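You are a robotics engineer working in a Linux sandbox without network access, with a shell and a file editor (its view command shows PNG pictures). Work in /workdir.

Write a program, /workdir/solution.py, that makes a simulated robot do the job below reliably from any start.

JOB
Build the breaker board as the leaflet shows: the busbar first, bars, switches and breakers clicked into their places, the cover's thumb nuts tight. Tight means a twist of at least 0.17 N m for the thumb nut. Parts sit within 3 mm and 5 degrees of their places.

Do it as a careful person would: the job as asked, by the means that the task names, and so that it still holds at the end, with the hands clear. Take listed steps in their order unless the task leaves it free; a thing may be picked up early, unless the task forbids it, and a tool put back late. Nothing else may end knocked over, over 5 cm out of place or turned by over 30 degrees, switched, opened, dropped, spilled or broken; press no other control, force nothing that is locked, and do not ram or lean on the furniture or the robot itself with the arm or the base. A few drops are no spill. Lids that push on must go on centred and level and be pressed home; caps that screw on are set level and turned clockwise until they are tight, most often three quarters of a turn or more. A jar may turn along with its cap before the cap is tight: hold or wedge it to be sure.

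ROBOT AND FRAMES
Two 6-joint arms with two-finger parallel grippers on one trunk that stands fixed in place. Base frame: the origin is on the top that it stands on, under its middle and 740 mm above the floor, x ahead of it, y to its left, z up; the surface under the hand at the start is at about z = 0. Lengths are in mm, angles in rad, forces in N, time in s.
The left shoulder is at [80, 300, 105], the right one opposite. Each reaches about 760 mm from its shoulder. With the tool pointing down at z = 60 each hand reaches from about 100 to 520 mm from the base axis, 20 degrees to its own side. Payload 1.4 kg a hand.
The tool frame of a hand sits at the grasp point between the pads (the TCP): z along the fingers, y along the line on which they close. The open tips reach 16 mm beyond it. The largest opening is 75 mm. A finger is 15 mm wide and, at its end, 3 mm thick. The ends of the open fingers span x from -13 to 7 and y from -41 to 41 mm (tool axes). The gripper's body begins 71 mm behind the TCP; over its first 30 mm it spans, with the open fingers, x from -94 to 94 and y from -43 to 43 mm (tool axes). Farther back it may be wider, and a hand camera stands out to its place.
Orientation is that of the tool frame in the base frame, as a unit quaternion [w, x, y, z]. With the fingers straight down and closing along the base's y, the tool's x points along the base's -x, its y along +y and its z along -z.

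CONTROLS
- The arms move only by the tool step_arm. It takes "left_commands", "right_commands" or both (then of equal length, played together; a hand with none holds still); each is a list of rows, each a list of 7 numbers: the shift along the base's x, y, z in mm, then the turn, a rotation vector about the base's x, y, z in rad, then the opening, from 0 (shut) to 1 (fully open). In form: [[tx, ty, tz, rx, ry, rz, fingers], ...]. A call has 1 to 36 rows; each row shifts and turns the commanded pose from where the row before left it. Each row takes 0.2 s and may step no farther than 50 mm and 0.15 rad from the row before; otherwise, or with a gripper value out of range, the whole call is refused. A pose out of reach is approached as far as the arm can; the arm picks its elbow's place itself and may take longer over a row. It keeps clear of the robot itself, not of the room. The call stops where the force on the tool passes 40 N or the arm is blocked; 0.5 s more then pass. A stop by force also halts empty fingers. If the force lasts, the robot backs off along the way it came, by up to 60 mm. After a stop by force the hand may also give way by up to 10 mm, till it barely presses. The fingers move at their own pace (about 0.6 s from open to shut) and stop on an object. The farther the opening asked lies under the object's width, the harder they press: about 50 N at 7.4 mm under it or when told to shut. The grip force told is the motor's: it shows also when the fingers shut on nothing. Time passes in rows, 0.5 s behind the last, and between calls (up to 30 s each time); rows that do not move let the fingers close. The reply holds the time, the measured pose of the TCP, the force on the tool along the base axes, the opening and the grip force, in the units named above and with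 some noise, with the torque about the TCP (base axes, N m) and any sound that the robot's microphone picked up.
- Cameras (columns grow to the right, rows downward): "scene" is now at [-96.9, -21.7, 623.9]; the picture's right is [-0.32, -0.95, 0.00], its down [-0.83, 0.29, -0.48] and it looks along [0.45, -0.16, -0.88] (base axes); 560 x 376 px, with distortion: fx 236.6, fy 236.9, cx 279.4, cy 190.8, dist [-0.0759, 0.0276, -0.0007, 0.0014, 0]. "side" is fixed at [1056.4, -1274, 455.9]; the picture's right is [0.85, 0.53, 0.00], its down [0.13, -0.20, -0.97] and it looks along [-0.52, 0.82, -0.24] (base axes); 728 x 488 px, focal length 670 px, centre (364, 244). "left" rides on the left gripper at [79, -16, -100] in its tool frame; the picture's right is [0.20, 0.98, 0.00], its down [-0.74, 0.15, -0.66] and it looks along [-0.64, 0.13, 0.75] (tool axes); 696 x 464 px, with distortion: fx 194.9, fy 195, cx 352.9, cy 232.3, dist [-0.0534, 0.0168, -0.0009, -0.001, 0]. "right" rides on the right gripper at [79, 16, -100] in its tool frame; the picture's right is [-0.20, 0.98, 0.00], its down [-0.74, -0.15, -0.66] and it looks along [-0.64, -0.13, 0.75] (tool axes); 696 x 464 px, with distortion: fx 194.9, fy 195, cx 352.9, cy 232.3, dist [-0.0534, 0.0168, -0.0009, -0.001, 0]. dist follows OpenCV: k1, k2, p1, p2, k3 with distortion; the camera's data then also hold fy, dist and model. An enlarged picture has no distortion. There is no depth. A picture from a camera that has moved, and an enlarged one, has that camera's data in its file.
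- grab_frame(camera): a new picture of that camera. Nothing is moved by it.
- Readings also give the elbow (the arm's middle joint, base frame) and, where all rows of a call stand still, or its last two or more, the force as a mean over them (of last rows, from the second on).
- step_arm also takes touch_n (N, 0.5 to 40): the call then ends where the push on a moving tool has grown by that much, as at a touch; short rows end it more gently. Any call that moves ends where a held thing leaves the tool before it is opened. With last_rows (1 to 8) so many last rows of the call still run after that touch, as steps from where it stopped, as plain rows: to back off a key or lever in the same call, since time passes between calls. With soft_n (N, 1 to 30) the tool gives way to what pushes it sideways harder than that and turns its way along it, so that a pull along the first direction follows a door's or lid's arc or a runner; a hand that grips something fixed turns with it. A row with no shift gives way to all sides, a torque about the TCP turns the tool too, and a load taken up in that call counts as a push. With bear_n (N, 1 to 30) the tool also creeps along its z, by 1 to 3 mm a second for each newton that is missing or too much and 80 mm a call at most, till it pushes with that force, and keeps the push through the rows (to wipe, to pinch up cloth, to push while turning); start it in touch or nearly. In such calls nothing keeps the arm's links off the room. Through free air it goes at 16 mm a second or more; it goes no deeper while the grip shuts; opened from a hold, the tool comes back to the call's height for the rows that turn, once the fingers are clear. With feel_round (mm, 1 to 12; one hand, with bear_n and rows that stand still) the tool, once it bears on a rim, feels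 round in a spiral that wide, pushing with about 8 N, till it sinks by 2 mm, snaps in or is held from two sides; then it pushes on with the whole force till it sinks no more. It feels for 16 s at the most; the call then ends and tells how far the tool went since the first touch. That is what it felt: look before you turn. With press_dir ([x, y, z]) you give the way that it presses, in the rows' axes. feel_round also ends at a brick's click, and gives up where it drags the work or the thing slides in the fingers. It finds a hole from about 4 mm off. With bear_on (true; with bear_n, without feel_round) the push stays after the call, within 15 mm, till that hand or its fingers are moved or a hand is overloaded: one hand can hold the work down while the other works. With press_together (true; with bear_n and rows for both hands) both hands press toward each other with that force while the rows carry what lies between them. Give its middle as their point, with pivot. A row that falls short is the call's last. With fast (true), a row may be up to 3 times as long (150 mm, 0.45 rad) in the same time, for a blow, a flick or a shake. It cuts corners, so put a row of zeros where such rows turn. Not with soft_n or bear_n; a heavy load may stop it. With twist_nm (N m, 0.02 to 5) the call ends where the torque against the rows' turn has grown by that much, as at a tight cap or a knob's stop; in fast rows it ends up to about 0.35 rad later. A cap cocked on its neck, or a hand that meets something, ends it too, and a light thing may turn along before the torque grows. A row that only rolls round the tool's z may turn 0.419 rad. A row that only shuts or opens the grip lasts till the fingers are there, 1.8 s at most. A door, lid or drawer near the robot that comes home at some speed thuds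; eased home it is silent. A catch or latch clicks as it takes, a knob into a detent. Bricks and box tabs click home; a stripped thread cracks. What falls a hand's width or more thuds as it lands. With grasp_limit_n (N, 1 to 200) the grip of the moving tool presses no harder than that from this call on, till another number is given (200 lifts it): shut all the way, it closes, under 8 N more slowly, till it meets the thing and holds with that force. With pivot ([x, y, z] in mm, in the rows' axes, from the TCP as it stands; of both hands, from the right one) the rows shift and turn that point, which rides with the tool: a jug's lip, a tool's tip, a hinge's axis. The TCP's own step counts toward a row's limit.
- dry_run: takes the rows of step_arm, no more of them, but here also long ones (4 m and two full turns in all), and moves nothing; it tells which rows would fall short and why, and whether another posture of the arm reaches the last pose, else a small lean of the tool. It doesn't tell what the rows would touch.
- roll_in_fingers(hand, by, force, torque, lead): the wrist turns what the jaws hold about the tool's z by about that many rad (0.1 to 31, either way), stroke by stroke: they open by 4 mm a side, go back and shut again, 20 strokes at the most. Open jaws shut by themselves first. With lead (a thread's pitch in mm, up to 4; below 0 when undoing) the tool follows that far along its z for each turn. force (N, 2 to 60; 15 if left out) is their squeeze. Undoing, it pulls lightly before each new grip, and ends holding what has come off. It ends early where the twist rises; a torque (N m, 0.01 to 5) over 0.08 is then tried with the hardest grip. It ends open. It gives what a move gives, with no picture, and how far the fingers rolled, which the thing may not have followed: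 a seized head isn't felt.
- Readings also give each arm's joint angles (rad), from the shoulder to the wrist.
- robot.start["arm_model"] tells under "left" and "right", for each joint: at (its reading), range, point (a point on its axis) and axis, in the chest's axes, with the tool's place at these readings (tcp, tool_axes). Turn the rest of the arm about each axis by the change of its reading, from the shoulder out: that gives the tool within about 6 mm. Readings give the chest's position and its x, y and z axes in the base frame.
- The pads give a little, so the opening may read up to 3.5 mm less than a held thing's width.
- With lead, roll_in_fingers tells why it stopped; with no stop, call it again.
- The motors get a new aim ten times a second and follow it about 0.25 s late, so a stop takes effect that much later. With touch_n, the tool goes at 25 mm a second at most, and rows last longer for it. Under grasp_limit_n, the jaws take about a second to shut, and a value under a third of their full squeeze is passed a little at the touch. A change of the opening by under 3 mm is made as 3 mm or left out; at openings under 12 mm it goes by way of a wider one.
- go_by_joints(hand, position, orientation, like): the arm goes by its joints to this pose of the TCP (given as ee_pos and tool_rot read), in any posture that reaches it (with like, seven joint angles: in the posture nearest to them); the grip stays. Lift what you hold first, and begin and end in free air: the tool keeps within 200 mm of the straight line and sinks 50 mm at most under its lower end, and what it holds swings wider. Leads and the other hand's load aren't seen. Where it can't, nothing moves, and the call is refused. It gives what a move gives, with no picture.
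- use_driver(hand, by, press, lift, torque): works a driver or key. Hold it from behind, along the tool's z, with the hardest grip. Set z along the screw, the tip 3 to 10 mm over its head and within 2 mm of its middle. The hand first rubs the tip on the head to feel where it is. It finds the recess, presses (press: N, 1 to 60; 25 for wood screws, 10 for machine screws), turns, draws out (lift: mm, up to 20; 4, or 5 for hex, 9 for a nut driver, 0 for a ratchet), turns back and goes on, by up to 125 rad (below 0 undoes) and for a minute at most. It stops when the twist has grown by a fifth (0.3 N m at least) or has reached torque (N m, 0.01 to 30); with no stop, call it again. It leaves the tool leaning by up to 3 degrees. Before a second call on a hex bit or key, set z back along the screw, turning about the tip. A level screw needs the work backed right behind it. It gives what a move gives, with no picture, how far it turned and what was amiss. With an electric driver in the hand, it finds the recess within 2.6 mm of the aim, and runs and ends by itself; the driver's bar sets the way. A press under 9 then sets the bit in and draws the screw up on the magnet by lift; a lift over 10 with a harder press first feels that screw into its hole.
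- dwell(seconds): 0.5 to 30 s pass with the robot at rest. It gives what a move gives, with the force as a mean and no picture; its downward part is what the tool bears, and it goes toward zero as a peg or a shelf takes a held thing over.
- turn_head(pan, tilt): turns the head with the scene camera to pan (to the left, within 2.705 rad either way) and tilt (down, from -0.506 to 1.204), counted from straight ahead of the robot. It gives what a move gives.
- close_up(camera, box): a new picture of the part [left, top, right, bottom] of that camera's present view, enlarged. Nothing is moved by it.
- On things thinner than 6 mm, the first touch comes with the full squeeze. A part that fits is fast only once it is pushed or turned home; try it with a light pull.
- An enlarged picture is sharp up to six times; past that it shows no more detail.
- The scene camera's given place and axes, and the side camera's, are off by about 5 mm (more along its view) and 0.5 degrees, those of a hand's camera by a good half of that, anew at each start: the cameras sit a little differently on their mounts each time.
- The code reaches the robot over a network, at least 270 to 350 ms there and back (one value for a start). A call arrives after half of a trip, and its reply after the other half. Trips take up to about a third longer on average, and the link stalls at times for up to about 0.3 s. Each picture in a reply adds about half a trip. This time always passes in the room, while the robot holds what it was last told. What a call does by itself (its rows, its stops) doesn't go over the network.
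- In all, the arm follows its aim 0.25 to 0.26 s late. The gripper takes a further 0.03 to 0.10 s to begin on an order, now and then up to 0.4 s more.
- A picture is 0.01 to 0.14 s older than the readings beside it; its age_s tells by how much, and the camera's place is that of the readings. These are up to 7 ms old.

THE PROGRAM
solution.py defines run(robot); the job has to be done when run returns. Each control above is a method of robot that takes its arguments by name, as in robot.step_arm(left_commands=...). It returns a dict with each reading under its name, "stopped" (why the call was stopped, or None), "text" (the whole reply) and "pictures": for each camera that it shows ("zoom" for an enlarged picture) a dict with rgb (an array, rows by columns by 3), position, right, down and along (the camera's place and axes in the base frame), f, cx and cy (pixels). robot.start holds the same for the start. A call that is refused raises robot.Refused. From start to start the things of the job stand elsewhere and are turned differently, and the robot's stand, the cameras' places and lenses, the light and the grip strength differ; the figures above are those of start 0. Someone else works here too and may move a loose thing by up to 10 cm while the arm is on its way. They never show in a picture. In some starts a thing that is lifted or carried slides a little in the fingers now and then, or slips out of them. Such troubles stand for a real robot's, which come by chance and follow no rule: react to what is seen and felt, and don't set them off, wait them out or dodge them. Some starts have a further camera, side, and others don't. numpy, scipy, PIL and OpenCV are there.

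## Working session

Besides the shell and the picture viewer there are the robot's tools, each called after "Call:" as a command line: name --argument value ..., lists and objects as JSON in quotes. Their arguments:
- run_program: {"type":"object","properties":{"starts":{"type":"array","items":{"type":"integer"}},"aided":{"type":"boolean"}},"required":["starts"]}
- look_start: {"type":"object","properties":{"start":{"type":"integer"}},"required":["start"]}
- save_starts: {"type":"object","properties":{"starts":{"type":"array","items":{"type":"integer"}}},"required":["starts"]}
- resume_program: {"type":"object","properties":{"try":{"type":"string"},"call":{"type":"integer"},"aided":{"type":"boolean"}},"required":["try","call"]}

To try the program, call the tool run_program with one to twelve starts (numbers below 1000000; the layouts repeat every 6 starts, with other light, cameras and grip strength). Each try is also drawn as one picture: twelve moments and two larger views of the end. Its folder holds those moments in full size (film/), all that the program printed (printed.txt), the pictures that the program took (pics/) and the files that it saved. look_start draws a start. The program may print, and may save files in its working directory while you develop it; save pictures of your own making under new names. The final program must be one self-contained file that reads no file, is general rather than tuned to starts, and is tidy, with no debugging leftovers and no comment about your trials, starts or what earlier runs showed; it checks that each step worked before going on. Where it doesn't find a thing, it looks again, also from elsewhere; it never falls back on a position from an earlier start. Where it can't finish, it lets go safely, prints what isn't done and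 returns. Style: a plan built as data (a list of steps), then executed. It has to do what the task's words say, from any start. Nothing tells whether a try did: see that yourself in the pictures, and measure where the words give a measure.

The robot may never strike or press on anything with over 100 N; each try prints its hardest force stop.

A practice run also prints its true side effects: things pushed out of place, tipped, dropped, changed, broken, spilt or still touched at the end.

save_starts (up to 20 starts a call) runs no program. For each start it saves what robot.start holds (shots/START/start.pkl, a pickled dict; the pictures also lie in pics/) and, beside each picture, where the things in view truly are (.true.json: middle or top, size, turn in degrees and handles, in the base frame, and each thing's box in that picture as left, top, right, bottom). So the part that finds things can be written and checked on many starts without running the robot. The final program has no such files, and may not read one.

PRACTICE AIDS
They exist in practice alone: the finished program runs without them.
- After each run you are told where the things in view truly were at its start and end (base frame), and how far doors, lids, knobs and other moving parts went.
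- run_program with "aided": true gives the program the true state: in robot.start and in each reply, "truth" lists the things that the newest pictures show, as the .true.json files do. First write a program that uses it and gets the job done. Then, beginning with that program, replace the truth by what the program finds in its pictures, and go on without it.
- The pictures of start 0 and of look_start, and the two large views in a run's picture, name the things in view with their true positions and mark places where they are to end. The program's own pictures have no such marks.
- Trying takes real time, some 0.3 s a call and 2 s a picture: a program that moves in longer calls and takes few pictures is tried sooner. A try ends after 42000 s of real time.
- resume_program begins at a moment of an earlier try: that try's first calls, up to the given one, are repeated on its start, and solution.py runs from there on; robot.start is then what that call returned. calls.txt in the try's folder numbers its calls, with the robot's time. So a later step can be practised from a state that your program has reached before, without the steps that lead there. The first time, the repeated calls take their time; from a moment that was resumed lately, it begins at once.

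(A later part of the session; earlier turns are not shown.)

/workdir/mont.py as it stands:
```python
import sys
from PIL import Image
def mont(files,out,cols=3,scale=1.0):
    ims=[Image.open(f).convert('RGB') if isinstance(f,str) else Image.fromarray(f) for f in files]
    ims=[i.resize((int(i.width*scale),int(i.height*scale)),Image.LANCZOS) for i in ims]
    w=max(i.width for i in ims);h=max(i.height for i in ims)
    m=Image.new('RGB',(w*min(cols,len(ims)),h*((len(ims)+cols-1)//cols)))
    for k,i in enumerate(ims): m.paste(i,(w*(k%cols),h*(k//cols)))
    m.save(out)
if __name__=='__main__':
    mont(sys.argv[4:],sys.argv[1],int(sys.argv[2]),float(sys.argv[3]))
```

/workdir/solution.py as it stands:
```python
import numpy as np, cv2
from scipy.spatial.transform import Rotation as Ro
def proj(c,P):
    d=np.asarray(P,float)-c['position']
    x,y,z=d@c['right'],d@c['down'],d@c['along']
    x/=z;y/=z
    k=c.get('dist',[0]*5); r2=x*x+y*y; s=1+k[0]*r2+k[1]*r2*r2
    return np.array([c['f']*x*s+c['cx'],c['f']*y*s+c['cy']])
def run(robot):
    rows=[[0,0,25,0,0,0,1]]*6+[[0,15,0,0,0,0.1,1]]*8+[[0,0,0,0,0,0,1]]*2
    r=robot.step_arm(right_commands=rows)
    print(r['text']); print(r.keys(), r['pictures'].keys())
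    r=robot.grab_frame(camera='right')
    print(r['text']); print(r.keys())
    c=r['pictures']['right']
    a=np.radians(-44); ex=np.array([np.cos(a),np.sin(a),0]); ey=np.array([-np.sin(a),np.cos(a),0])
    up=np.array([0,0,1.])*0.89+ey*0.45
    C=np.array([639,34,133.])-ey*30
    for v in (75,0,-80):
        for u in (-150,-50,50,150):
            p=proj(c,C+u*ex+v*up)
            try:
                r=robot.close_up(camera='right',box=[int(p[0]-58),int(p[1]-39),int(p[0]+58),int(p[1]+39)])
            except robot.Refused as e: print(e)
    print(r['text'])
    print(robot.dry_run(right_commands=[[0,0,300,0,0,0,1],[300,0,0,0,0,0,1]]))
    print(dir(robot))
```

View /workdir/pics/m.png

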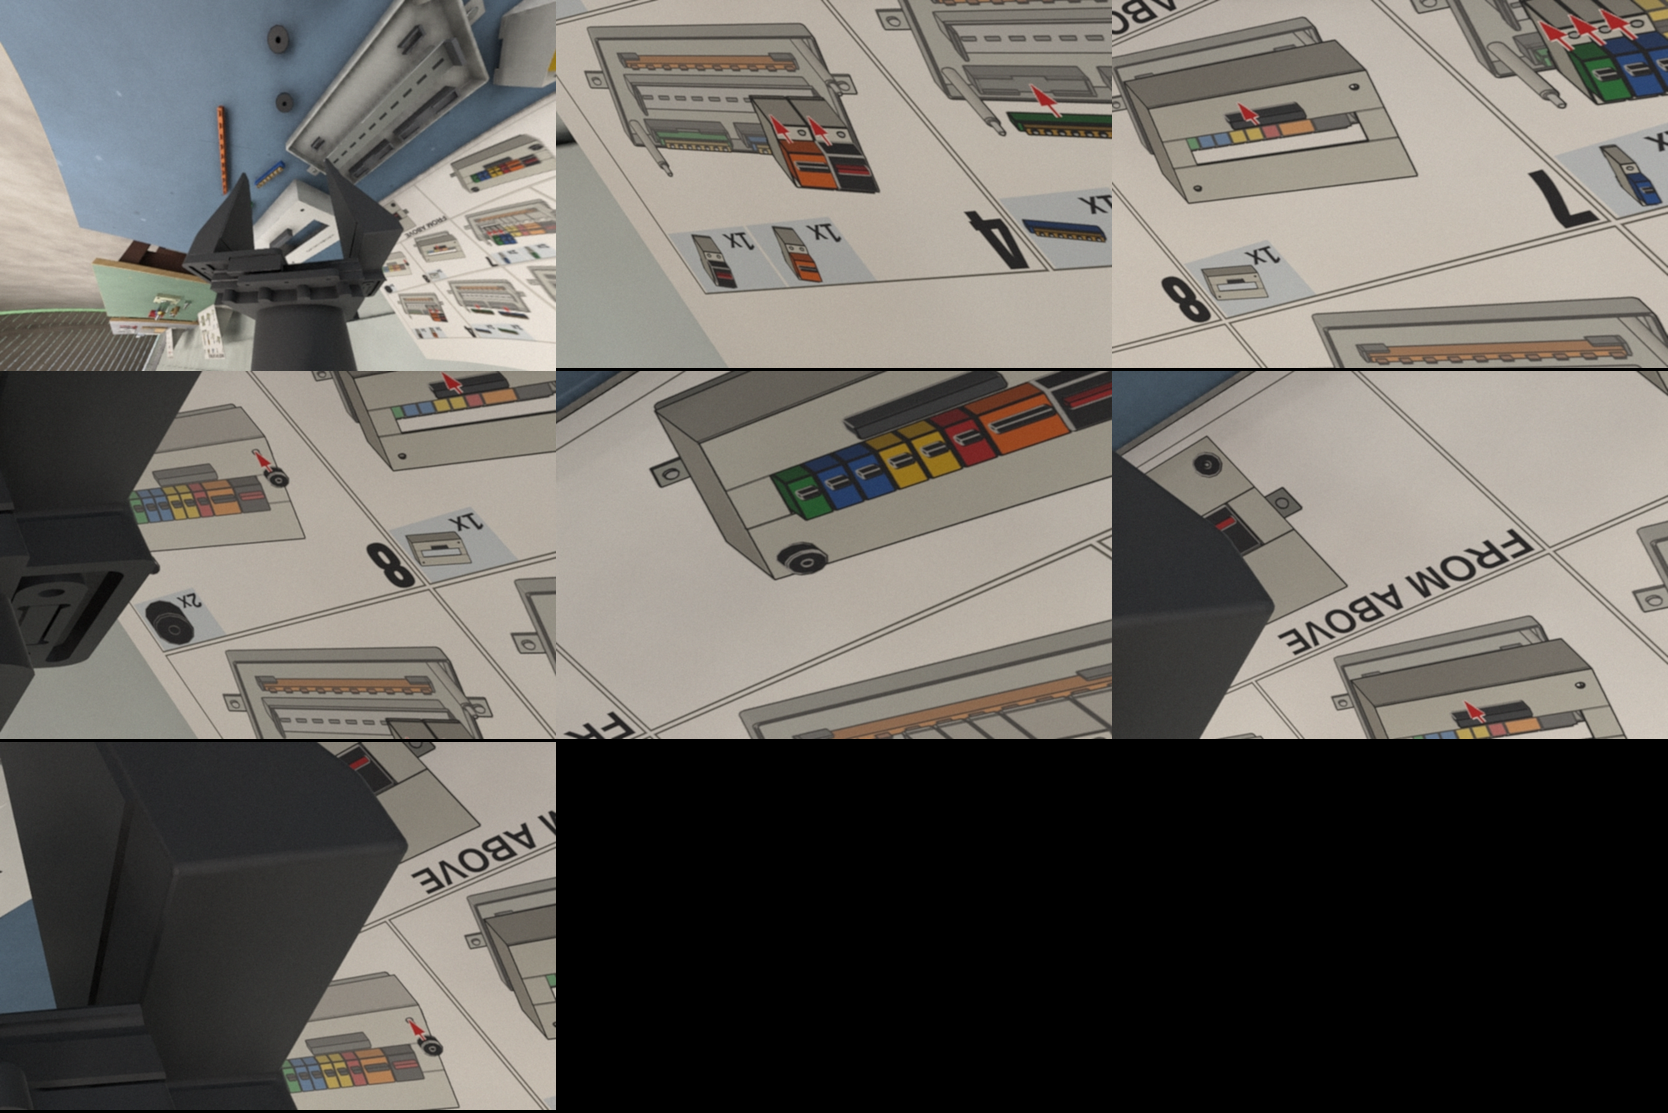

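```bash
cd /workdir; mkdir -p src; cat > src/a_geom.py <<'E'
import math
import numpy as np
import cv2
from scipy.spatial.transform import Rotation


# ---------------------------------------------------------------- geometry

def vec(*values):
    return np.array(values, float)


def unit(v):
    return v / np.linalg.norm(v)


def rot(rotvec):
    return cv2.Rodrigues(np.asarray(rotvec, float).reshape(3, 1))[0]


def rotvec_of(R):
    return Rotation.from_matrix(R).as_rotvec()


def pose(R=None, p=(0, 0, 0)):
    T = np.eye(4)
    if R is not None:
        T[:3, :3] = R
    T[:3, 3] = p
    return T


def shift(x, y, z):
    return pose(None, (x, y, z))


def turn(x, y, z):
    return pose(rot((x, y, z)))


def flat_pose(x, y, yaw, z=0.0):
    return pose(rot((0, 0, yaw)), (x, y, z))


def inv(T):
    return pose(T[:3, :3].T, -T[:3, :3].T @ T[:3, 3])


def apply(T, points):
    return np.asarray(points, float) @ T[:3, :3].T + T[:3, 3]


def yaw_of(T):
    return math.atan2(T[1, 0], T[0, 0])


def gap(A, B):
    """The shift and the turn (base axes) that take pose A to pose B."""
    return B[:3, 3] - A[:3, 3], rotvec_of(B[:3, :3] @ A[:3, :3].T)


def between(A, B, share):
    d, w = gap(A, B)
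    return pose(rot(w * share) @ A[:3, :3], A[:3, 3] + d * share)


def moved(T, d, w=(0, 0, 0)):
    return pose(rot(w) @ T[:3, :3], T[:3, 3] + np.asarray(d, float))


class Chain:
    """The six joints of one arm, from the model that the robot gives at the start."""

    USED = [0, 1, 3, 4, 5, 6]

    def __init__(self, model, chest):
        take = lambda key: np.array(model[key], float)[self.USED]
        self.at, self.limits = take('at'), take('range')
        self.points = take('point') + chest
        self.axes = np.array([unit(a) for a in take('axis')])
        u, _, vt = np.linalg.svd(np.array(model['tool_axes'], float).T)
        self.tool = pose(u @ vt, np.array(model['tcp']) + chest)

    def links(self, q):
        """The tool's pose, and each joint's point and axis, at the angles q."""
        R, p = np.eye(3), np.zeros(3)
        points, axes = np.empty((6, 3)), np.empty((6, 3))
        for i in range(6):
            points[i], axes[i] = R @ self.points[i] + p, R @ self.axes[i]
            R = R @ rot(self.axes[i] * (q[i] - self.at[i]))
            p = points[i] - R @ self.points[i]
        return pose(R, p) @ self.tool, points, axes

    def forward(self, q):
        return self.links(q)[0]

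    def jacobian(self, q):
        T, points, axes = self.links(q)
        return T, np.vstack([np.cross(axes, T[:3, 3] - points).T, axes.T])

    def inverse(self, goal, q=None):
        """Joint angles for a pose, whatever the limits; None where it is too far."""
        if q is None:
            d = goal[:3, 3] - self.points[0]
            q = self.at.copy()
            q[0] = math.atan2(d[1], d[0]) * self.axes[0][2]
            q[5] += rotvec_of(self.forward(q)[:3, :3].T @ goal[:3, :3])[2] * -self.axes[5][2]
        q = np.array(q, float)
        scale = vec(1, 1, 1, 200, 200, 200)
        for _ in range(40):
            T, J = self.jacobian(q)
            miss = np.concatenate(gap(T, goal)) * scale
            if np.abs(miss).max() < 0.02:
                q[5] = (q[5] + math.pi) % math.tau - math.pi
                return q
            J = J * scale[:, None]
            step = np.linalg.solve(J.T @ J + 25 * np.eye(6), J.T @ miss)
            q += step * min(1.0, 0.4 / np.abs(step).max())
        return None

    def room(self, q):
        """How far the angles q are from the nearest joint limit."""
        if q is None:
            return -1.0
        return float(min((q - self.limits[:, 0]).min(), (self.limits[:, 1] - q).min()))
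E
cat > kin_test.py <<'E'
exec(open('src/a_geom.py').read())
import pickle
s=pickle.load(open('shots/0/start.pkl','rb'))
ch={h:Chain(s['arm_model'][h],np.array(s['chest position'])) for h in('left','right')}
c=ch['right']
print(c.forward(np.array([0.01, 0.454,  1.178, 1.518, 1.555, 0.017])).round(3))
T,p,a=c.links(np.array([0,0,np.pi/2,np.pi/2,np.pi/2,0]));print(T.round(3),p.round(1),a.round(3))
DOWN=np.diag([-1.,1,-1])
for tilt in (-20,-10,0,5,10,20,30,45):
    print('tilt',tilt)
    out=[]
    for r in range(100,760,50):
        zs=[z for z in range(0,450,5) if c.room(c.inverse(pose(rot((0,-np.radians(tilt),0))@DOWN,(60+r,-300,z))))>0.02]
        out.append(f"{r}:{(zs[0],zs[-1]) if zs else None}")
    print('  ',' '.join(out))
E
python3 kin_test.py
```

```text
[[-1.00000e+00  7.00000e-03 -9.00000e-03  3.98007e+02]
 [ 7.00000e-03  1.00000e+00  1.60000e-02 -2.93136e+02]
 [ 9.00000e-03  1.60000e-02 -1.00000e+00  1.47409e+02]
 [ 0.00000e+00  0.00000e+00  0.00000e+00  1.00000e+00]]
[[  -1.      -0.      -0.     281.074]
 [  -0.       1.      -0.    -299.897]
 [   0.      -0.      -1.     188.838]
 [   0.       0.       0.       1.   ]] [[  60.1 -299.9   64.2]
 [  80.1 -299.9  105.1]
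 [  80.1 -299.9  369.1]
 [ 325.2 -299.9  429.1]
 [ 364.6 -299.9  355.1]
 [ 325.2 -299.9  319.8]] [[ 0.  0.  1.]
 [-0.  1.  0.]
 [-0.  1. -0.]
 [-0.  1. -0.]
 [-1. -0.  0.]
 [-0. -0. -1.]]
tilt -20
   100:(0, 110) 150:(0, 115) 200:(0, 110) 250:(0, 95) 300:(0, 65) 350:(0, 20) 400:None 450:None 500:None 550:None 600:None 650:None 700:None 750:None
tilt -10
   100:(0, 125) 150:(0, 140) 200:(0, 140) 250:(0, 135) 300:(0, 115) 350:(0, 85) 400:(0, 35) 450:None 500:None 550:None 600:None 650:None 700:None 750:None
tilt 0
   100:(0, 140) 150:(0, 160) 200:(0, 170) 250:(0, 170) 300:(0, 160) 350:(0, 140) 400:(0, 105) 450:(0, 45) 500:None 550:None 600:None 650:None 700:None 750:None
tilt 5
   100:(0, 150) 150:(0, 175) 200:(0, 190) 250:(0, 190) 300:(0, 185) 350:(0, 165) 400:(0, 135) 450:(0, 90) 500:None 550:None 600:None 650:None 700:None 750:None
tilt 10
   100:(0, 160) 150:(0, 190) 200:(0, 205) 250:(0, 210) 300:(0, 205) 350:(0, 195) 400:(0, 170) 450:(0, 125) 500:(0, 45) 550:None 600:None 650:None 700:None 750:None
tilt 20
   100:(0, 185) 150:(0, 220) 200:(0, 240) 250:(0, 255) 300:(0, 255) 350:(0, 245) 400:(0, 225) 450:(0, 190) 500:(0, 135) 550:(0, 25) 600:None 650:None 700:None 750:None
tilt 30
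   100:(0, 215) 150:(0, 260) 200:(0, 285) 250:(0, 295) 300:(0, 300) 350:(0, 295) 400:(0, 280) 450:(0, 250) 500:(0, 200) 550:(0, 130) 600:(0, 10) 650:None 700:None 750:None
tilt 45
   100:(70, 280) 150:(0, 325) 200:(0, 355) 250:(0, 370) 300:(0, 375) 350:(0, 370) 400:(0, 355) 450:(0, 330) 500:(0, 290) 550:(0, 240) 600:(0, 170) 650:(0, 60) 700:None 750:None
```

```bash
cd /workdir
cat > mk <<'E'
#!/bin/bash
cat "$@" > /workdir/solution.py; python3 -m py_compile /workdir/solution.py
E
chmod +x mk; mkdir -p exp
cat > exp/base0.py <<'E'

import pickle
DOWN=np.diag([-1.,1,-1])
def tool_pose(r,h):
    w,x,y,z=r[h+'_tool_rot']
    return pose(Rotation.from_quat([x,y,z,w]).as_matrix(), r[h+'_ee_pos'])
def proj(c,P):
    d=np.asarray(P,float)-c['position']
    x,y,z=d@c['right'],d@c['down'],d@c['along']
    x/=z;y/=z
    k=c.get('dist',[0]*5); r2=x*x+y*y; s=1+k[0]*r2+k[1]*r2*r2
    return np.array([c['f']*x*s+c['cx'],c['f']*y*s+c['cy']])
class X:
    def __init__(s,robot):
        s.robot=robot; s.r=robot.start; s.grip={'left':1,'right':1}; s.cam=dict(robot.start['pictures']); s.log=[]
    def T(s,h): return tool_pose(s.r,h)
    def rows(s,h,rows,**k):
        s.r=s.robot.step_arm(**{h+'_commands':[[float(v) for v in r] for r in rows]},**k)
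        ex=[l for l in s.r['text'].split('\n') if not any(l.startswith(p) for p in('t:','left_','right_','chest','head','right joints','left joints'))]
        if ex or s.r['stopped']: print('   !',s.r['stopped'],ex)
        s.log.append((h,rows,k,{a:b for a,b in s.r.items() if a not in('pictures','text')}))
        return s.r
    def go(s,h,G,step=30,n=1,verbose=True,**k):
        for i in range(n):
            d,w=gap(s.T(h),G); m=int(max(np.linalg.norm(d)/step,np.linalg.norm(w)/0.12))+1
            while m>0:
                mm=min(m,33)
                s.rows(h,[list(d/m)+list(w/m)+[s.grip[h]]]*mm+[[0]*6+[s.grip[h]]],**k); d=d*(m-mm)/m; w=w*(m-mm)/m; m-=mm
            d,w=gap(G,s.T(h))
            if verbose: print('go',h,G[:3,3].round(0),'err',d.round(1),np.degrees(w).round(1),'F',s.r[h+'_wrist_force'])
    def frame(s,cam):
        s.cam[cam]=s.robot.grab_frame(camera=cam)['pictures'][cam]; return s.cam[cam]
    def zoom(s,cam,P,k=6):
        c=s.cam[cam]; H,W=c['rgb'].shape[:2]; u=proj(c,P); w=W/k/2; h=H/k/2
        u=np.clip(u,[w,h],[W-w,H-h])
        return s.robot.close_up(camera=cam,box=[float(u[0]-w),float(u[1]-h),float(u[0]+w),float(u[1]+h)])['pictures']['zoom']
    def save(s): pickle.dump(s.log,open('log.pkl','wb'))
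def hand(x,y,z,yaw=0,tilt=0,side=0):
    return pose(rot((0,0,np.radians(yaw)))@rot((0,-np.radians(tilt),0))@rot((np.radians(side),0,0))@DOWN,(x,y,z))
E
cat > exp/e1.py <<'E'
def run(robot):
    x=X(robot); h='right'
    B=flat_pose(425,-160,np.radians(-45))
    x.go(h,hand(300,-400,165,-20,0),n=2)
    for P in [(-70,0,10),(70,0,10)]: x.zoom('scene',apply(B,P),6)
    for P in [(661,-305,60),(326,147,40),(219,-54,40),(437,-408,10),(540,-380,10)]: x.zoom('scene',P,6)
    for G in [hand(440,-230,190,30,25),hand(480,-160,140,30,20),hand(440,-200,145,-45,12,15),hand(420,-150,145,90,5,-10)]:
        x.go(h,G,n=3); x.frame(h)
        for P in [(-70,0,10),(70,0,10)]: x.zoom(h,apply(B,P),3)
    x.go(h,hand(560,-300,215,0,40),n=3); x.frame(h)
    x.zoom(h,(661,-305,82),2.5)
    x.go(h,hand(520,-400,130,-10,25),n=3); x.frame(h)
    x.zoom(h,(437,-408,10),2.5);x.zoom(h,(491,-336,10),4)
    x.go(h,hand(300,-250,150,0,0),n=3)
    x.go(h,hand(270,-100,130,40,0),n=3); x.frame(h)
    x.zoom(h,(219,-54,40),2.5)
    x.save()
E
./mk src/a_geom.py exp/base0.py exp/e1.py
```

```text
(no output)
```

Call:
run_program --starts '[6]'

```text
start 6: the program ran to its end; ended at 59 s after 52 calls; force stops 0; side effects: none; picture: runs/005_start6/film.png
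truly, at the start (base frame, mm): comb busbar middle [437.0, -408.0, 10.0], turned -21.0 degrees; breaker board cover middle [661.0, -305.0, 41.0], turned -43.0 degrees; blue neutral bar middle [491.0, -336.0, 10.0], turned -57.0 degrees; green earth bar middle [594.0, -419.0, 10.0], turned -34.0 degrees; black main switch middle [326.0, 147.0, 37.0], turned -11.0 degrees; orange safety switch middle [213.0, -238.0, 37.0], turned -66.0 degrees; red breaker middle [219.0, -54.0, 37.0], turned -54.0 degrees; yellow breaker middle [360.0, 1.0, 37.0], turned -58.0 degrees; yellow breaker middle [123.0, 44.0, 37.0], turned -71.0 degrees; blue breaker middle [126.0, -107.0, 37.0], turned -72.0 degrees; blue breaker middle [220.0, 194.0, 37.0], turned -43.0 degrees; green breaker middle [335.0, 50.0, 37.0], turned -49.0 degrees; thumb nut middle [300.0, -280.0, 9.0], turned -62.0 degrees; thumb nut middle [367.0, -284.0, 9.0], turned -48.0 degrees; torch middle [297.0, 410.0, 22.0], turned -25.0 degrees; leaflet middle [639.0, 34.0, 133.0], turned -44.0 degrees
truly, at the end (base frame, mm): comb busbar middle [437.0, -408.0, 10.0], turned -21.0 degrees; breaker board cover middle [661.0, -305.0, 41.0], turned -43.0 degrees; blue neutral bar middle [491.0, -336.0, 10.0], turned -57.0 degrees; green earth bar middle [594.0, -419.0, 10.0], turned -34.0 degrees; black main switch middle [326.0, 147.0, 37.0], turned -11.0 degrees; orange safety switch middle [213.0, -238.0, 37.0], turned -66.0 degrees; red breaker middle [219.0, -54.0, 37.0], turned -54.0 degrees; yellow breaker middle [360.0, 1.0, 37.0], turned -58.0 degrees; yellow breaker middle [123.0, 44.0, 37.0], turned -71.0 degrees; blue breaker middle [126.0, -107.0, 37.0], turned -72.0 degrees; blue breaker middle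 [220.0, 194.0, 37.0], turned -43.0 degrees; green breaker middle [335.0, 50.0, 37.0], turned -49.0 degrees; thumb nut middle [300.0, -280.0, 9.0], turned -62.0 degrees; thumb nut middle [367.0, -284.0, 9.0], turned -48.0 degrees; torch middle [297.0, 410.0, 22.0], turned -25.0 degrees; leaflet middle [639.0, 34.0, 133.0], turned -44.0 degrees
go right [ 300. -400.  165.] err [ 7.1 -0.3 -2.6] [ 0.1 -0.7 -0.7] F [2.2, -1.0, 0.7]
go right [ 300. -400.  165.] err [ 0.3  1.3 -0.7] [0.4 0.3 0.1] F [1.9, -0.6, 1.7]
go right [ 440. -230.  190.] err [-15.6  -5.8   2.9] [-1.5  0.9 -1.1] F [-1.7, -0.3, -1.4]
go right [ 440. -230.  190.] err [ 0.8  0.7 -0.2] [-0.   0.1  0. ] F [-2.3, -0.5, -0.7]
go right [ 440. -230.  190.] err [1.8 0.7 0.2] [-0.1 -0.1  0. ] F [-1.3, -0.1, -0.9]
go right [ 480. -160.  140.] err [-0.8  0.9  2.4] [ 1.2 -0.6  2.4] F [-2.2, -0.7, -2.8]
go right [ 480. -160.  140.] err [ 4.9 -0.5  2.8] [ 0.3 -1.1 -0.1] F [-3.4, -0.7, -1.1]
go right [ 480. -160.  140.] err [0.8 0.2 0.2] [ 0.   0.1 -0.2] F [-3.2, -1.4, -1.8]
go right [ 440. -200.  145.] err [ -0.3   5.7 -10.7] [0.4 2.5 1.5] F [2.8, -0.2, 0.3]
go right [ 440. -200.  145.] err [-0.2 -0.1  1.1] [ 0.4 -0.1 -0.1] F [2.6, -0.3, 1.1]
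go right [ 440. -200.  145.] err [ 0.3 -1.7  0.6] [-0.1 -0.3 -0.5] F [1.9, 0.4, 0.5]
go right [ 420. -150.  145.] err [ 3.7 -1.6  8.9] [ 2.6 -0.6 -1.9] F [-1.1, -0.1, 0.0]
go right [ 420. -150.  145.] err [0.3 2.4 6.4] [ 1.1 -0.6  0.4] F [0.9, -0.5, 1.0]
go right [ 420. -150.  145.] err [ 0.5 -0.4  0.3] [-0.3 -0.1  0.3] F [0.0, 0.2, 0.8]
go right [ 560. -300.  215.] err [-12.1   0.7  -9.4] [0.6 2.7 3. ] F [-3.8, 0.1, -2.7]
go right [ 560. -300.  215.] err [ 0.4 -1.8 -0.2] [ 0.5 -0.1 -0.2] F [-2.4, 0.2, -1.4]
go right [ 560. -300.  215.] err [ 3.1 -2.6  2.5] [ 0.1 -0.6 -0.6] F [-2.4, -0.4, -1.4]
go right [ 520. -400.  130.] err [11.7  2.3 11.1] [-1.  -2.7 -1.2] F [-0.3, -0.3, 0.4]
go right [ 520. -400.  130.] err [ 0.4 -1.7 -1.5] [-0.6  0.2 -0.1] F [-0.2, 0.2, 0.0]
go right [ 520. -400.  130.] err [-0.5  0.6 -1.8] [0.2 0.4 0.4] F [0.0, -0.2, 1.1]
go right [ 300. -250.  150.] err [  1.1  -1.2 -12.1] [0.6 1.8 1. ] F [3.1, 0.4, 0.4]
go right [ 300. -250.  150.] err [-4.9  0.7 -4.6] [ 0.6  1.4 -0.2] F [1.2, 0.3, -0.7]
go right [ 300. -250.  150.] err [-3.1 -0.3 -3. ] [-0.1  0.8 -0.3] F [0.0, 0.6, -1.3]
go right [ 270. -100.  130.] err [-5.4 -2.4  8.9] [ 1.1 -0.8 -1.5] F [-1.3, -2.7, -0.9]
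go right [ 270. -100.  130.] err [-0.6  0.  -0.5] [-0.3  0.4  0.2] F [-1.4, -1.4, -1.4]
go right [ 270. -100.  130.] err [ 0.2  0.4 -0.4] [-0.1  0.3  0.1] F [-1.2, -2.2, -0.6]
```

```bash
cd /workdir; d=$(ls -d runs/*|tail -1); ls $d $d/pics | tr '\n' ' '; cat $d/printed.txt
```

```text
runs/005_start6: calls.txt film film.png log.pkl pics printed.txt solution.py  runs/005_start6/pics: 000_left.json 000_left.png 000_right.json 000_right.png 000_scene.json 000_scene.png 000_side.json 000_side.png 003_zoom.json 003_zoom.png 004_zoom.json 004_zoom.png 005_zoom.json 005_zoom.png 006_zoom.json 006_zoom.png 007_zoom.json 007_zoom.png 009_zoom.json 009_zoom.png 010_zoom.json 010_zoom.png 015_right.json 015_right.png 016_zoom.json 016_zoom.png 017_zoom.json 017_zoom.png 022_right.json 022_right.png 023_zoom.json 023_zoom.png 024_zoom.json 024_zoom.png 029_right.json 029_right.png 030_zoom.json 030_zoom.png 031_zoom.json 031_zoom.png 036_right.json 036_right.png 037_zoom.json 037_zoom.png 038_zoom.json 038_zoom.png 043_right.json 043_right.png 044_zoom.json 044_zoom.png 049_right.json 049_right.png 050_zoom.json 050_zoom.png 051_zoom.json 051_zoom.png 060_right.json 060_right.png 061_zoom.json 061_zoom.png go right [ 300. -400.  165.] err [ 7.1 -0.3 -2.6] [ 0.1 -0.7 -0.7] F [2.2, -1.0, 0.7]
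go right [ 300. -400.  165.] err [ 0.3  1.3 -0.7] [0.4 0.3 0.1] F [1.9, -0.6, 1.7]
go right [ 440. -230.  190.] err [-15.6  -5.8   2.9] [-1.5  0.9 -1.1] F [-1.7, -0.3, -1.4]
go right [ 440. -230.  190.] err [ 0.8  0.7 -0.2] [-0.   0.1  0. ] F [-2.3, -0.5, -0.7]
go right [ 440. -230.  190.] err [1.8 0.7 0.2] [-0.1 -0.1  0. ] F [-1.3, -0.1, -0.9]
go right [ 480. -160.  140.] err [-0.8  0.9  2.4] [ 1.2 -0.6  2.4] F [-2.2, -0.7, -2.8]
go right [ 480. -160.  140.] err [ 4.9 -0.5  2.8] [ 0.3 -1.1 -0.1] F [-3.4, -0.7, -1.1]
go right [ 480. -160.  140.] err [0.8 0.2 0.2] [ 0.   0.1 -0.2] F [-3.2, -1.4, -1.8]
go right [ 440. -200.  145.] err [ -0.3   5.7 -10.7] [0.4 2.5 1.5] F [2.8, -0.2, 0.3]
go right [ 440. -200.  145.] err [-0.2 -0.1  1.1] [ 0.4 -0.1 -0.1] F [2.6, -0.3, 1.1]
go right [ 440. -200.  145.] err [ 0.3 -1.7  0.6] [-0.1 -0.3 -0.5] F [1.9, 0.4, 0.5]
go right [ 420. -150.  145.] err [ 3.7 -1.6  8.9] [ 2.6 -0.6 -1.9] F [-1.1, -0.1, 0.0]
go right [ 420. -150.  145.] err [0.3 2.4 6.4] [ 1.1 -0.6  0.4] F [0.9, -0.5, 1.0]
go right [ 420. -150.  145.] err [ 0.5 -0.4  0.3] [-0.3 -0.1  0.3] F [0.0, 0.2, 0.8]
go right [ 560. -300.  215.] err [-12.1   0.7  -9.4] [0.6 2.7 3. ] F [-3.8, 0.1, -2.7]
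go right [ 560. -300.  215.] err [ 0.4 -1.8 -0.2] [ 0.5 -0.1 -0.2] F [-2.4, 0.2, -1.4]
go right [ 560. -300.  215.] err [ 3.1 -2.6  2.5] [ 0.1 -0.6 -0.6] F [-2.4, -0.4, -1.4]
go right [ 520. -400.  130.] err [11.7  2.3 11.1] [-1.  -2.7 -1.2] F [-0.3, -0.3, 0.4]
go right [ 520. -400.  130.] err [ 0.4 -1.7 -1.5] [-0.6  0.2 -0.1] F [-0.2, 0.2, 0.0]
go right [ 520. -400.  130.] err [-0.5  0.6 -1.8] [0.2 0.4 0.4] F [0.0, -0.2, 1.1]
go right [ 300. -250.  150.] err [  1.1  -1.2 -12.1] [0.6 1.8 1. ] F [3.1, 0.4, 0.4]
go right [ 300. -250.  150.] err [-4.9  0.7 -4.6] [ 0.6  1.4 -0.2] F [1.2, 0.3, -0.7]
go right [ 300. -250.  150.] err [-3.1 -0.3 -3. ] [-0.1  0.8 -0.3] F [0.0, 0.6, -1.3]
go right [ 270. -100.  130.] err [-5.4 -2.4  8.9] [ 1.1 -0.8 -1.5] F [-1.3, -2.7, -0.9]
go right [ 270. -100.  130.] err [-0.6  0.  -0.5] [-0.3  0.4  0.2] F [-1.4, -1.4, -1.4]
go right [ 270. -100.  130.] err [ 0.2  0.4 -0.4] [-0.1  0.3  0.1] F [-1.2, -2.2, -0.6]
```

```bash
cd /workdir; p=runs/005_start6/pics; python3 mont.py pics/m.png 3 1 $p/00[3-7]_zoom.png $p/010_zoom.png;  python3 mont.py pics/m2.png 3 0.85 $p/015_right.png $p/016*g $p/017*g $p/029*g $p/030*g $p/031*g; python3 mont.py pics/m3.png 3 0.85 $p/043*g $p/044*g $p/050*g $p/051*g $p/060*g $p/061*g
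```

```text
(no output)
```

View /workdir/pics/m.png

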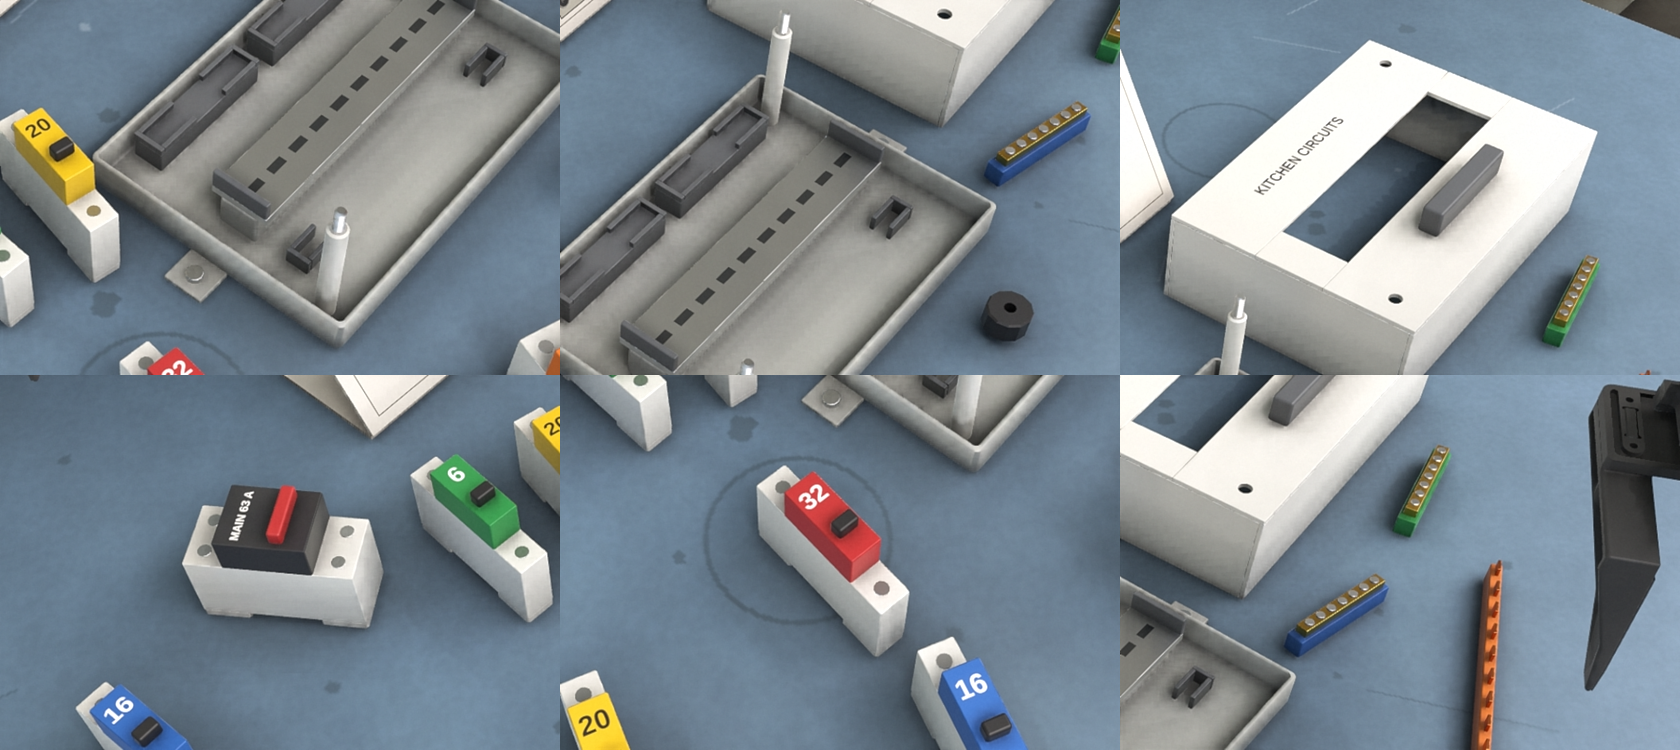

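View /workdir/pics/m2.png

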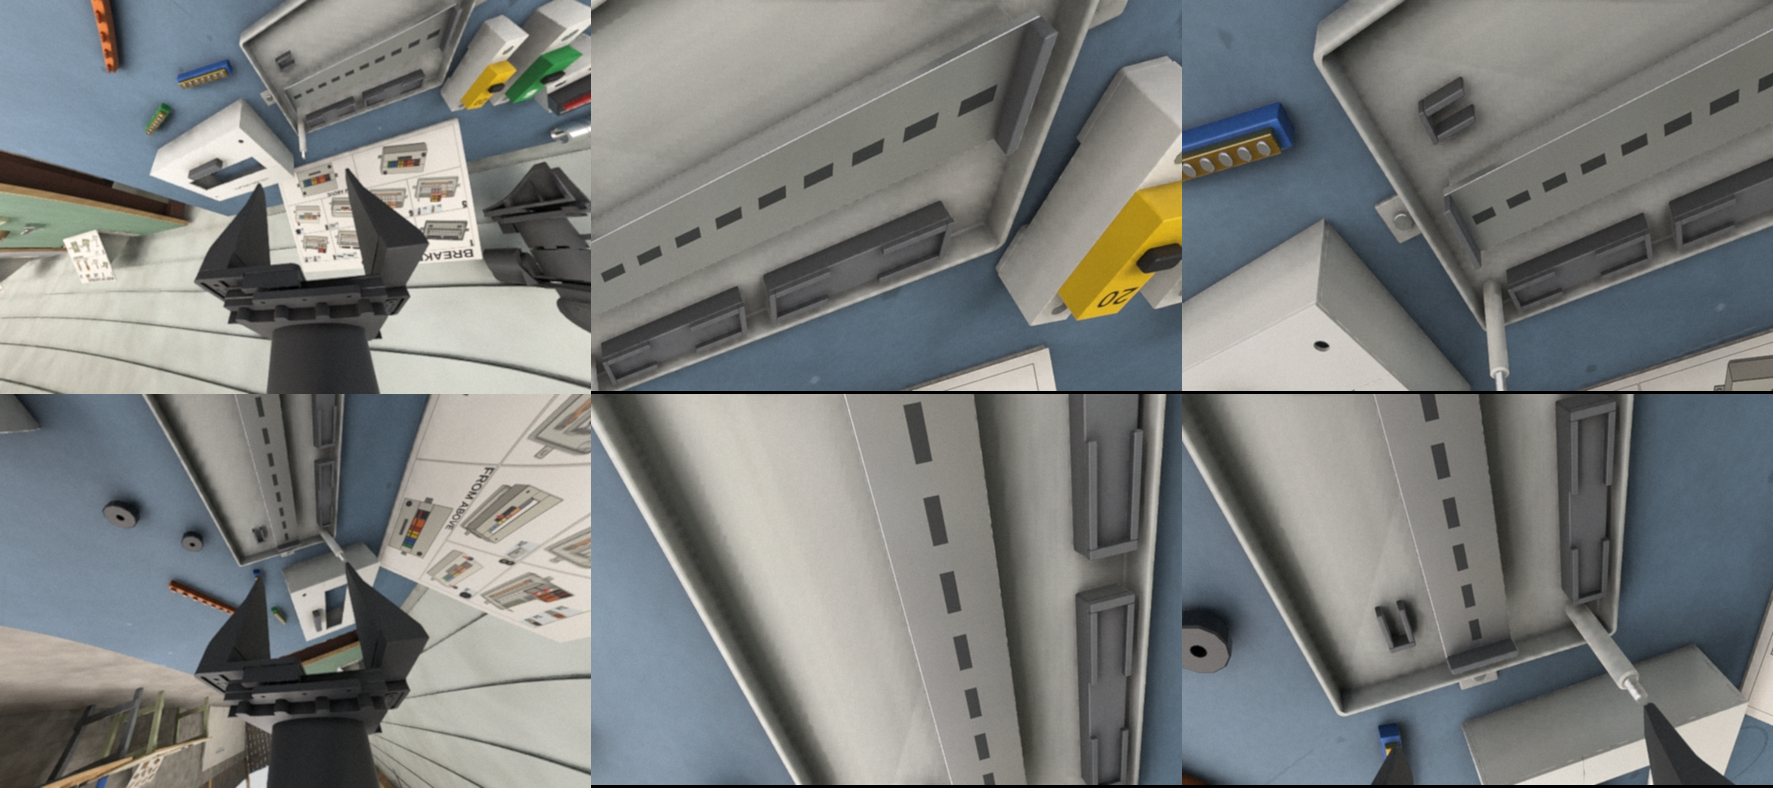

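View /workdir/pics/m3.png

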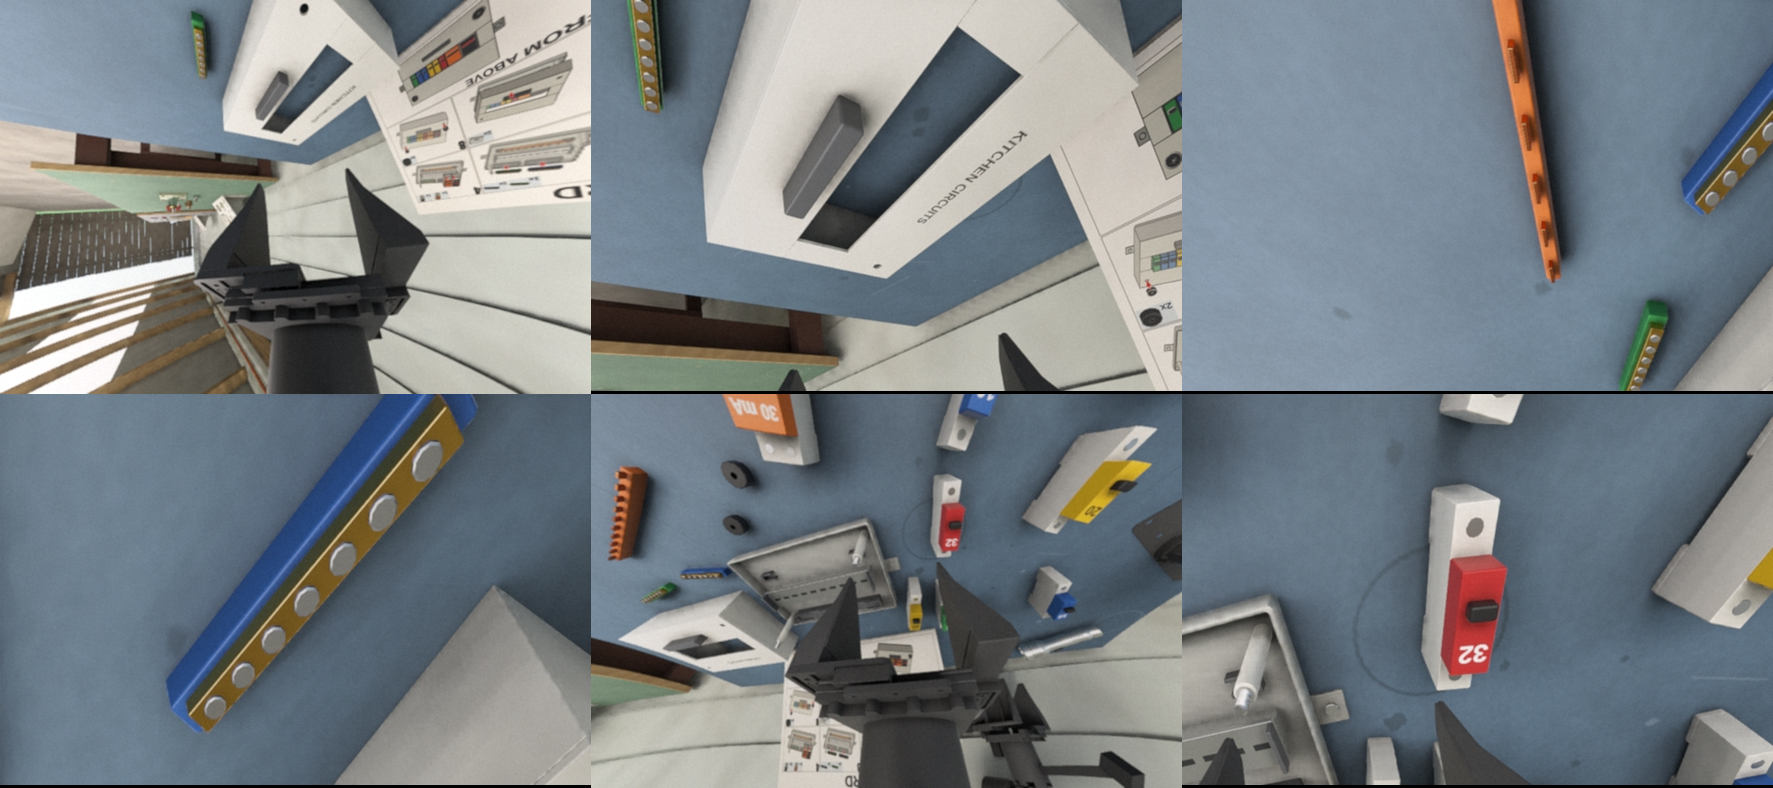

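```bash
cd /workdir; cat > dev.py <<'E'
exec(open('/workdir/src/a_geom.py').read())
import json,pickle,glob
from PIL import Image
from mont import mont
np.set_printoptions(precision=2,suppress=True,linewidth=170)
def load(f):
    f=f[:-4] if f.endswith('.png') else f
    c=json.load(open(f+'.json'))
    for k in('position','right','down','along','dist'):
        if k in c: c[k]=np.array(c[k],float)
    c['rgb']=np.array(Image.open(f+'.png').convert('RGB')); return c
def pic(run,n): return load(glob.glob(f'/workdir/runs/{run}/pics/{n:03d}_*.png')[0])
def campose(c): return pose(np.array([c['right'],c['down'],c['along']]).T,c['position'])
def back(c,u,z):
    d=c['along']+c['right']*(u[0]-c['cx'])/c['f']+c['down']*(u[1]-c['cy'])/c['f']
    return c['position']+d*(z-c['position'][2])/d[2]
def rectify(c,T,xr,yr,s=4,grid=10):
    X,Y=np.meshgrid(np.arange(xr[0],xr[1],1/s),np.arange(yr[1],yr[0],-1/s))
    P=apply(inv(campose(c))@T,np.stack([X,Y,0*X],-1))
    im=cv2.remap(c['rgb'],(c['f']*P[...,0]/P[...,2]+c['cx']-.5).astype('f4'),(c['f']*P[...,1]/P[...,2]+c['cy']-.5).astype('f4'),cv2.INTER_CUBIC)
    return im
def gridded(im,xr,yr,s=4,grid=10):
    im=im.copy()
    for x in range(-(-xr[0]//grid)*grid,xr[1],grid):
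        for y in range(-(-yr[0]//grid)*grid,yr[1],grid):
            cv2.circle(im,(int((x-xr[0])*s),int((yr[1]-y)*s)),1,(255,0,0),-1)
        if x%(2*grid)==0: cv2.putText(im,str(x),(int((x-xr[0])*s)-10,12),0,.4,(255,255,0))
    for y in range(-(-yr[0]//grid)*grid,yr[1],grid):
        if y%(2*grid)==0: cv2.putText(im,str(y),(0,int((yr[1]-y)*s)+4),0,.4,(255,255,0))
    return im
E
cat > t.py <<'E'
from dev import *
a,b=pic('005_start6',3),pic('005_start6',4)
for z in (15,20):
    P=np.array([back(a,(93,160),z),back(a,(342,328),z),back(b,(436,205),z),back(b,(200,74),z)])
    print(P,np.linalg.norm(P-np.roll(P,1,0),axis=1),P.mean(0),np.degrees(np.arctan2(*(P[2]+P[3]-P[0]-P[1])[1::-1])))
T=flat_pose(*P.mean(0)[:2],np.arctan2(*(P[2]+P[3]-P[0]-P[1])[1::-1]),20)
xr,yr=(-150,150),(-110,130)
A,B=rectify(a,T,xr,yr,5),rectify(b,T,xr,yr,5)
A=np.where(A.sum(2,keepdims=True)>0,A,B); A[:,750:]=np.where(B[:,750:].sum(2,keepdims=True)>0,B[:,750:],A[:,750:])
Image.fromarray(gridded(A,xr,yr,5)).save('pics/m.png')
print(apply(inv(T),a['position']))
E
python3 t.py
```

```text
[[ 397.19  -14.62   15.  ]
 [ 285.24 -128.86   15.  ]
 [ 451.26 -293.49   15.  ]
 [ 565.52 -179.06   15.  ]] [235.31 159.95 233.81 161.71] [ 424.8  -154.01   15.  ] -44.54389926524448
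[[ 393.3   -14.55   20.  ]
 [ 282.25 -127.87   20.  ]
 [ 446.93 -291.17   20.  ]
 [ 560.27 -177.66   20.  ]] [233.41 158.65 231.92 160.41] [ 420.69 -152.81   20.  ] -44.543899265244484
[-463.18 -249.59  613.6 ]
```

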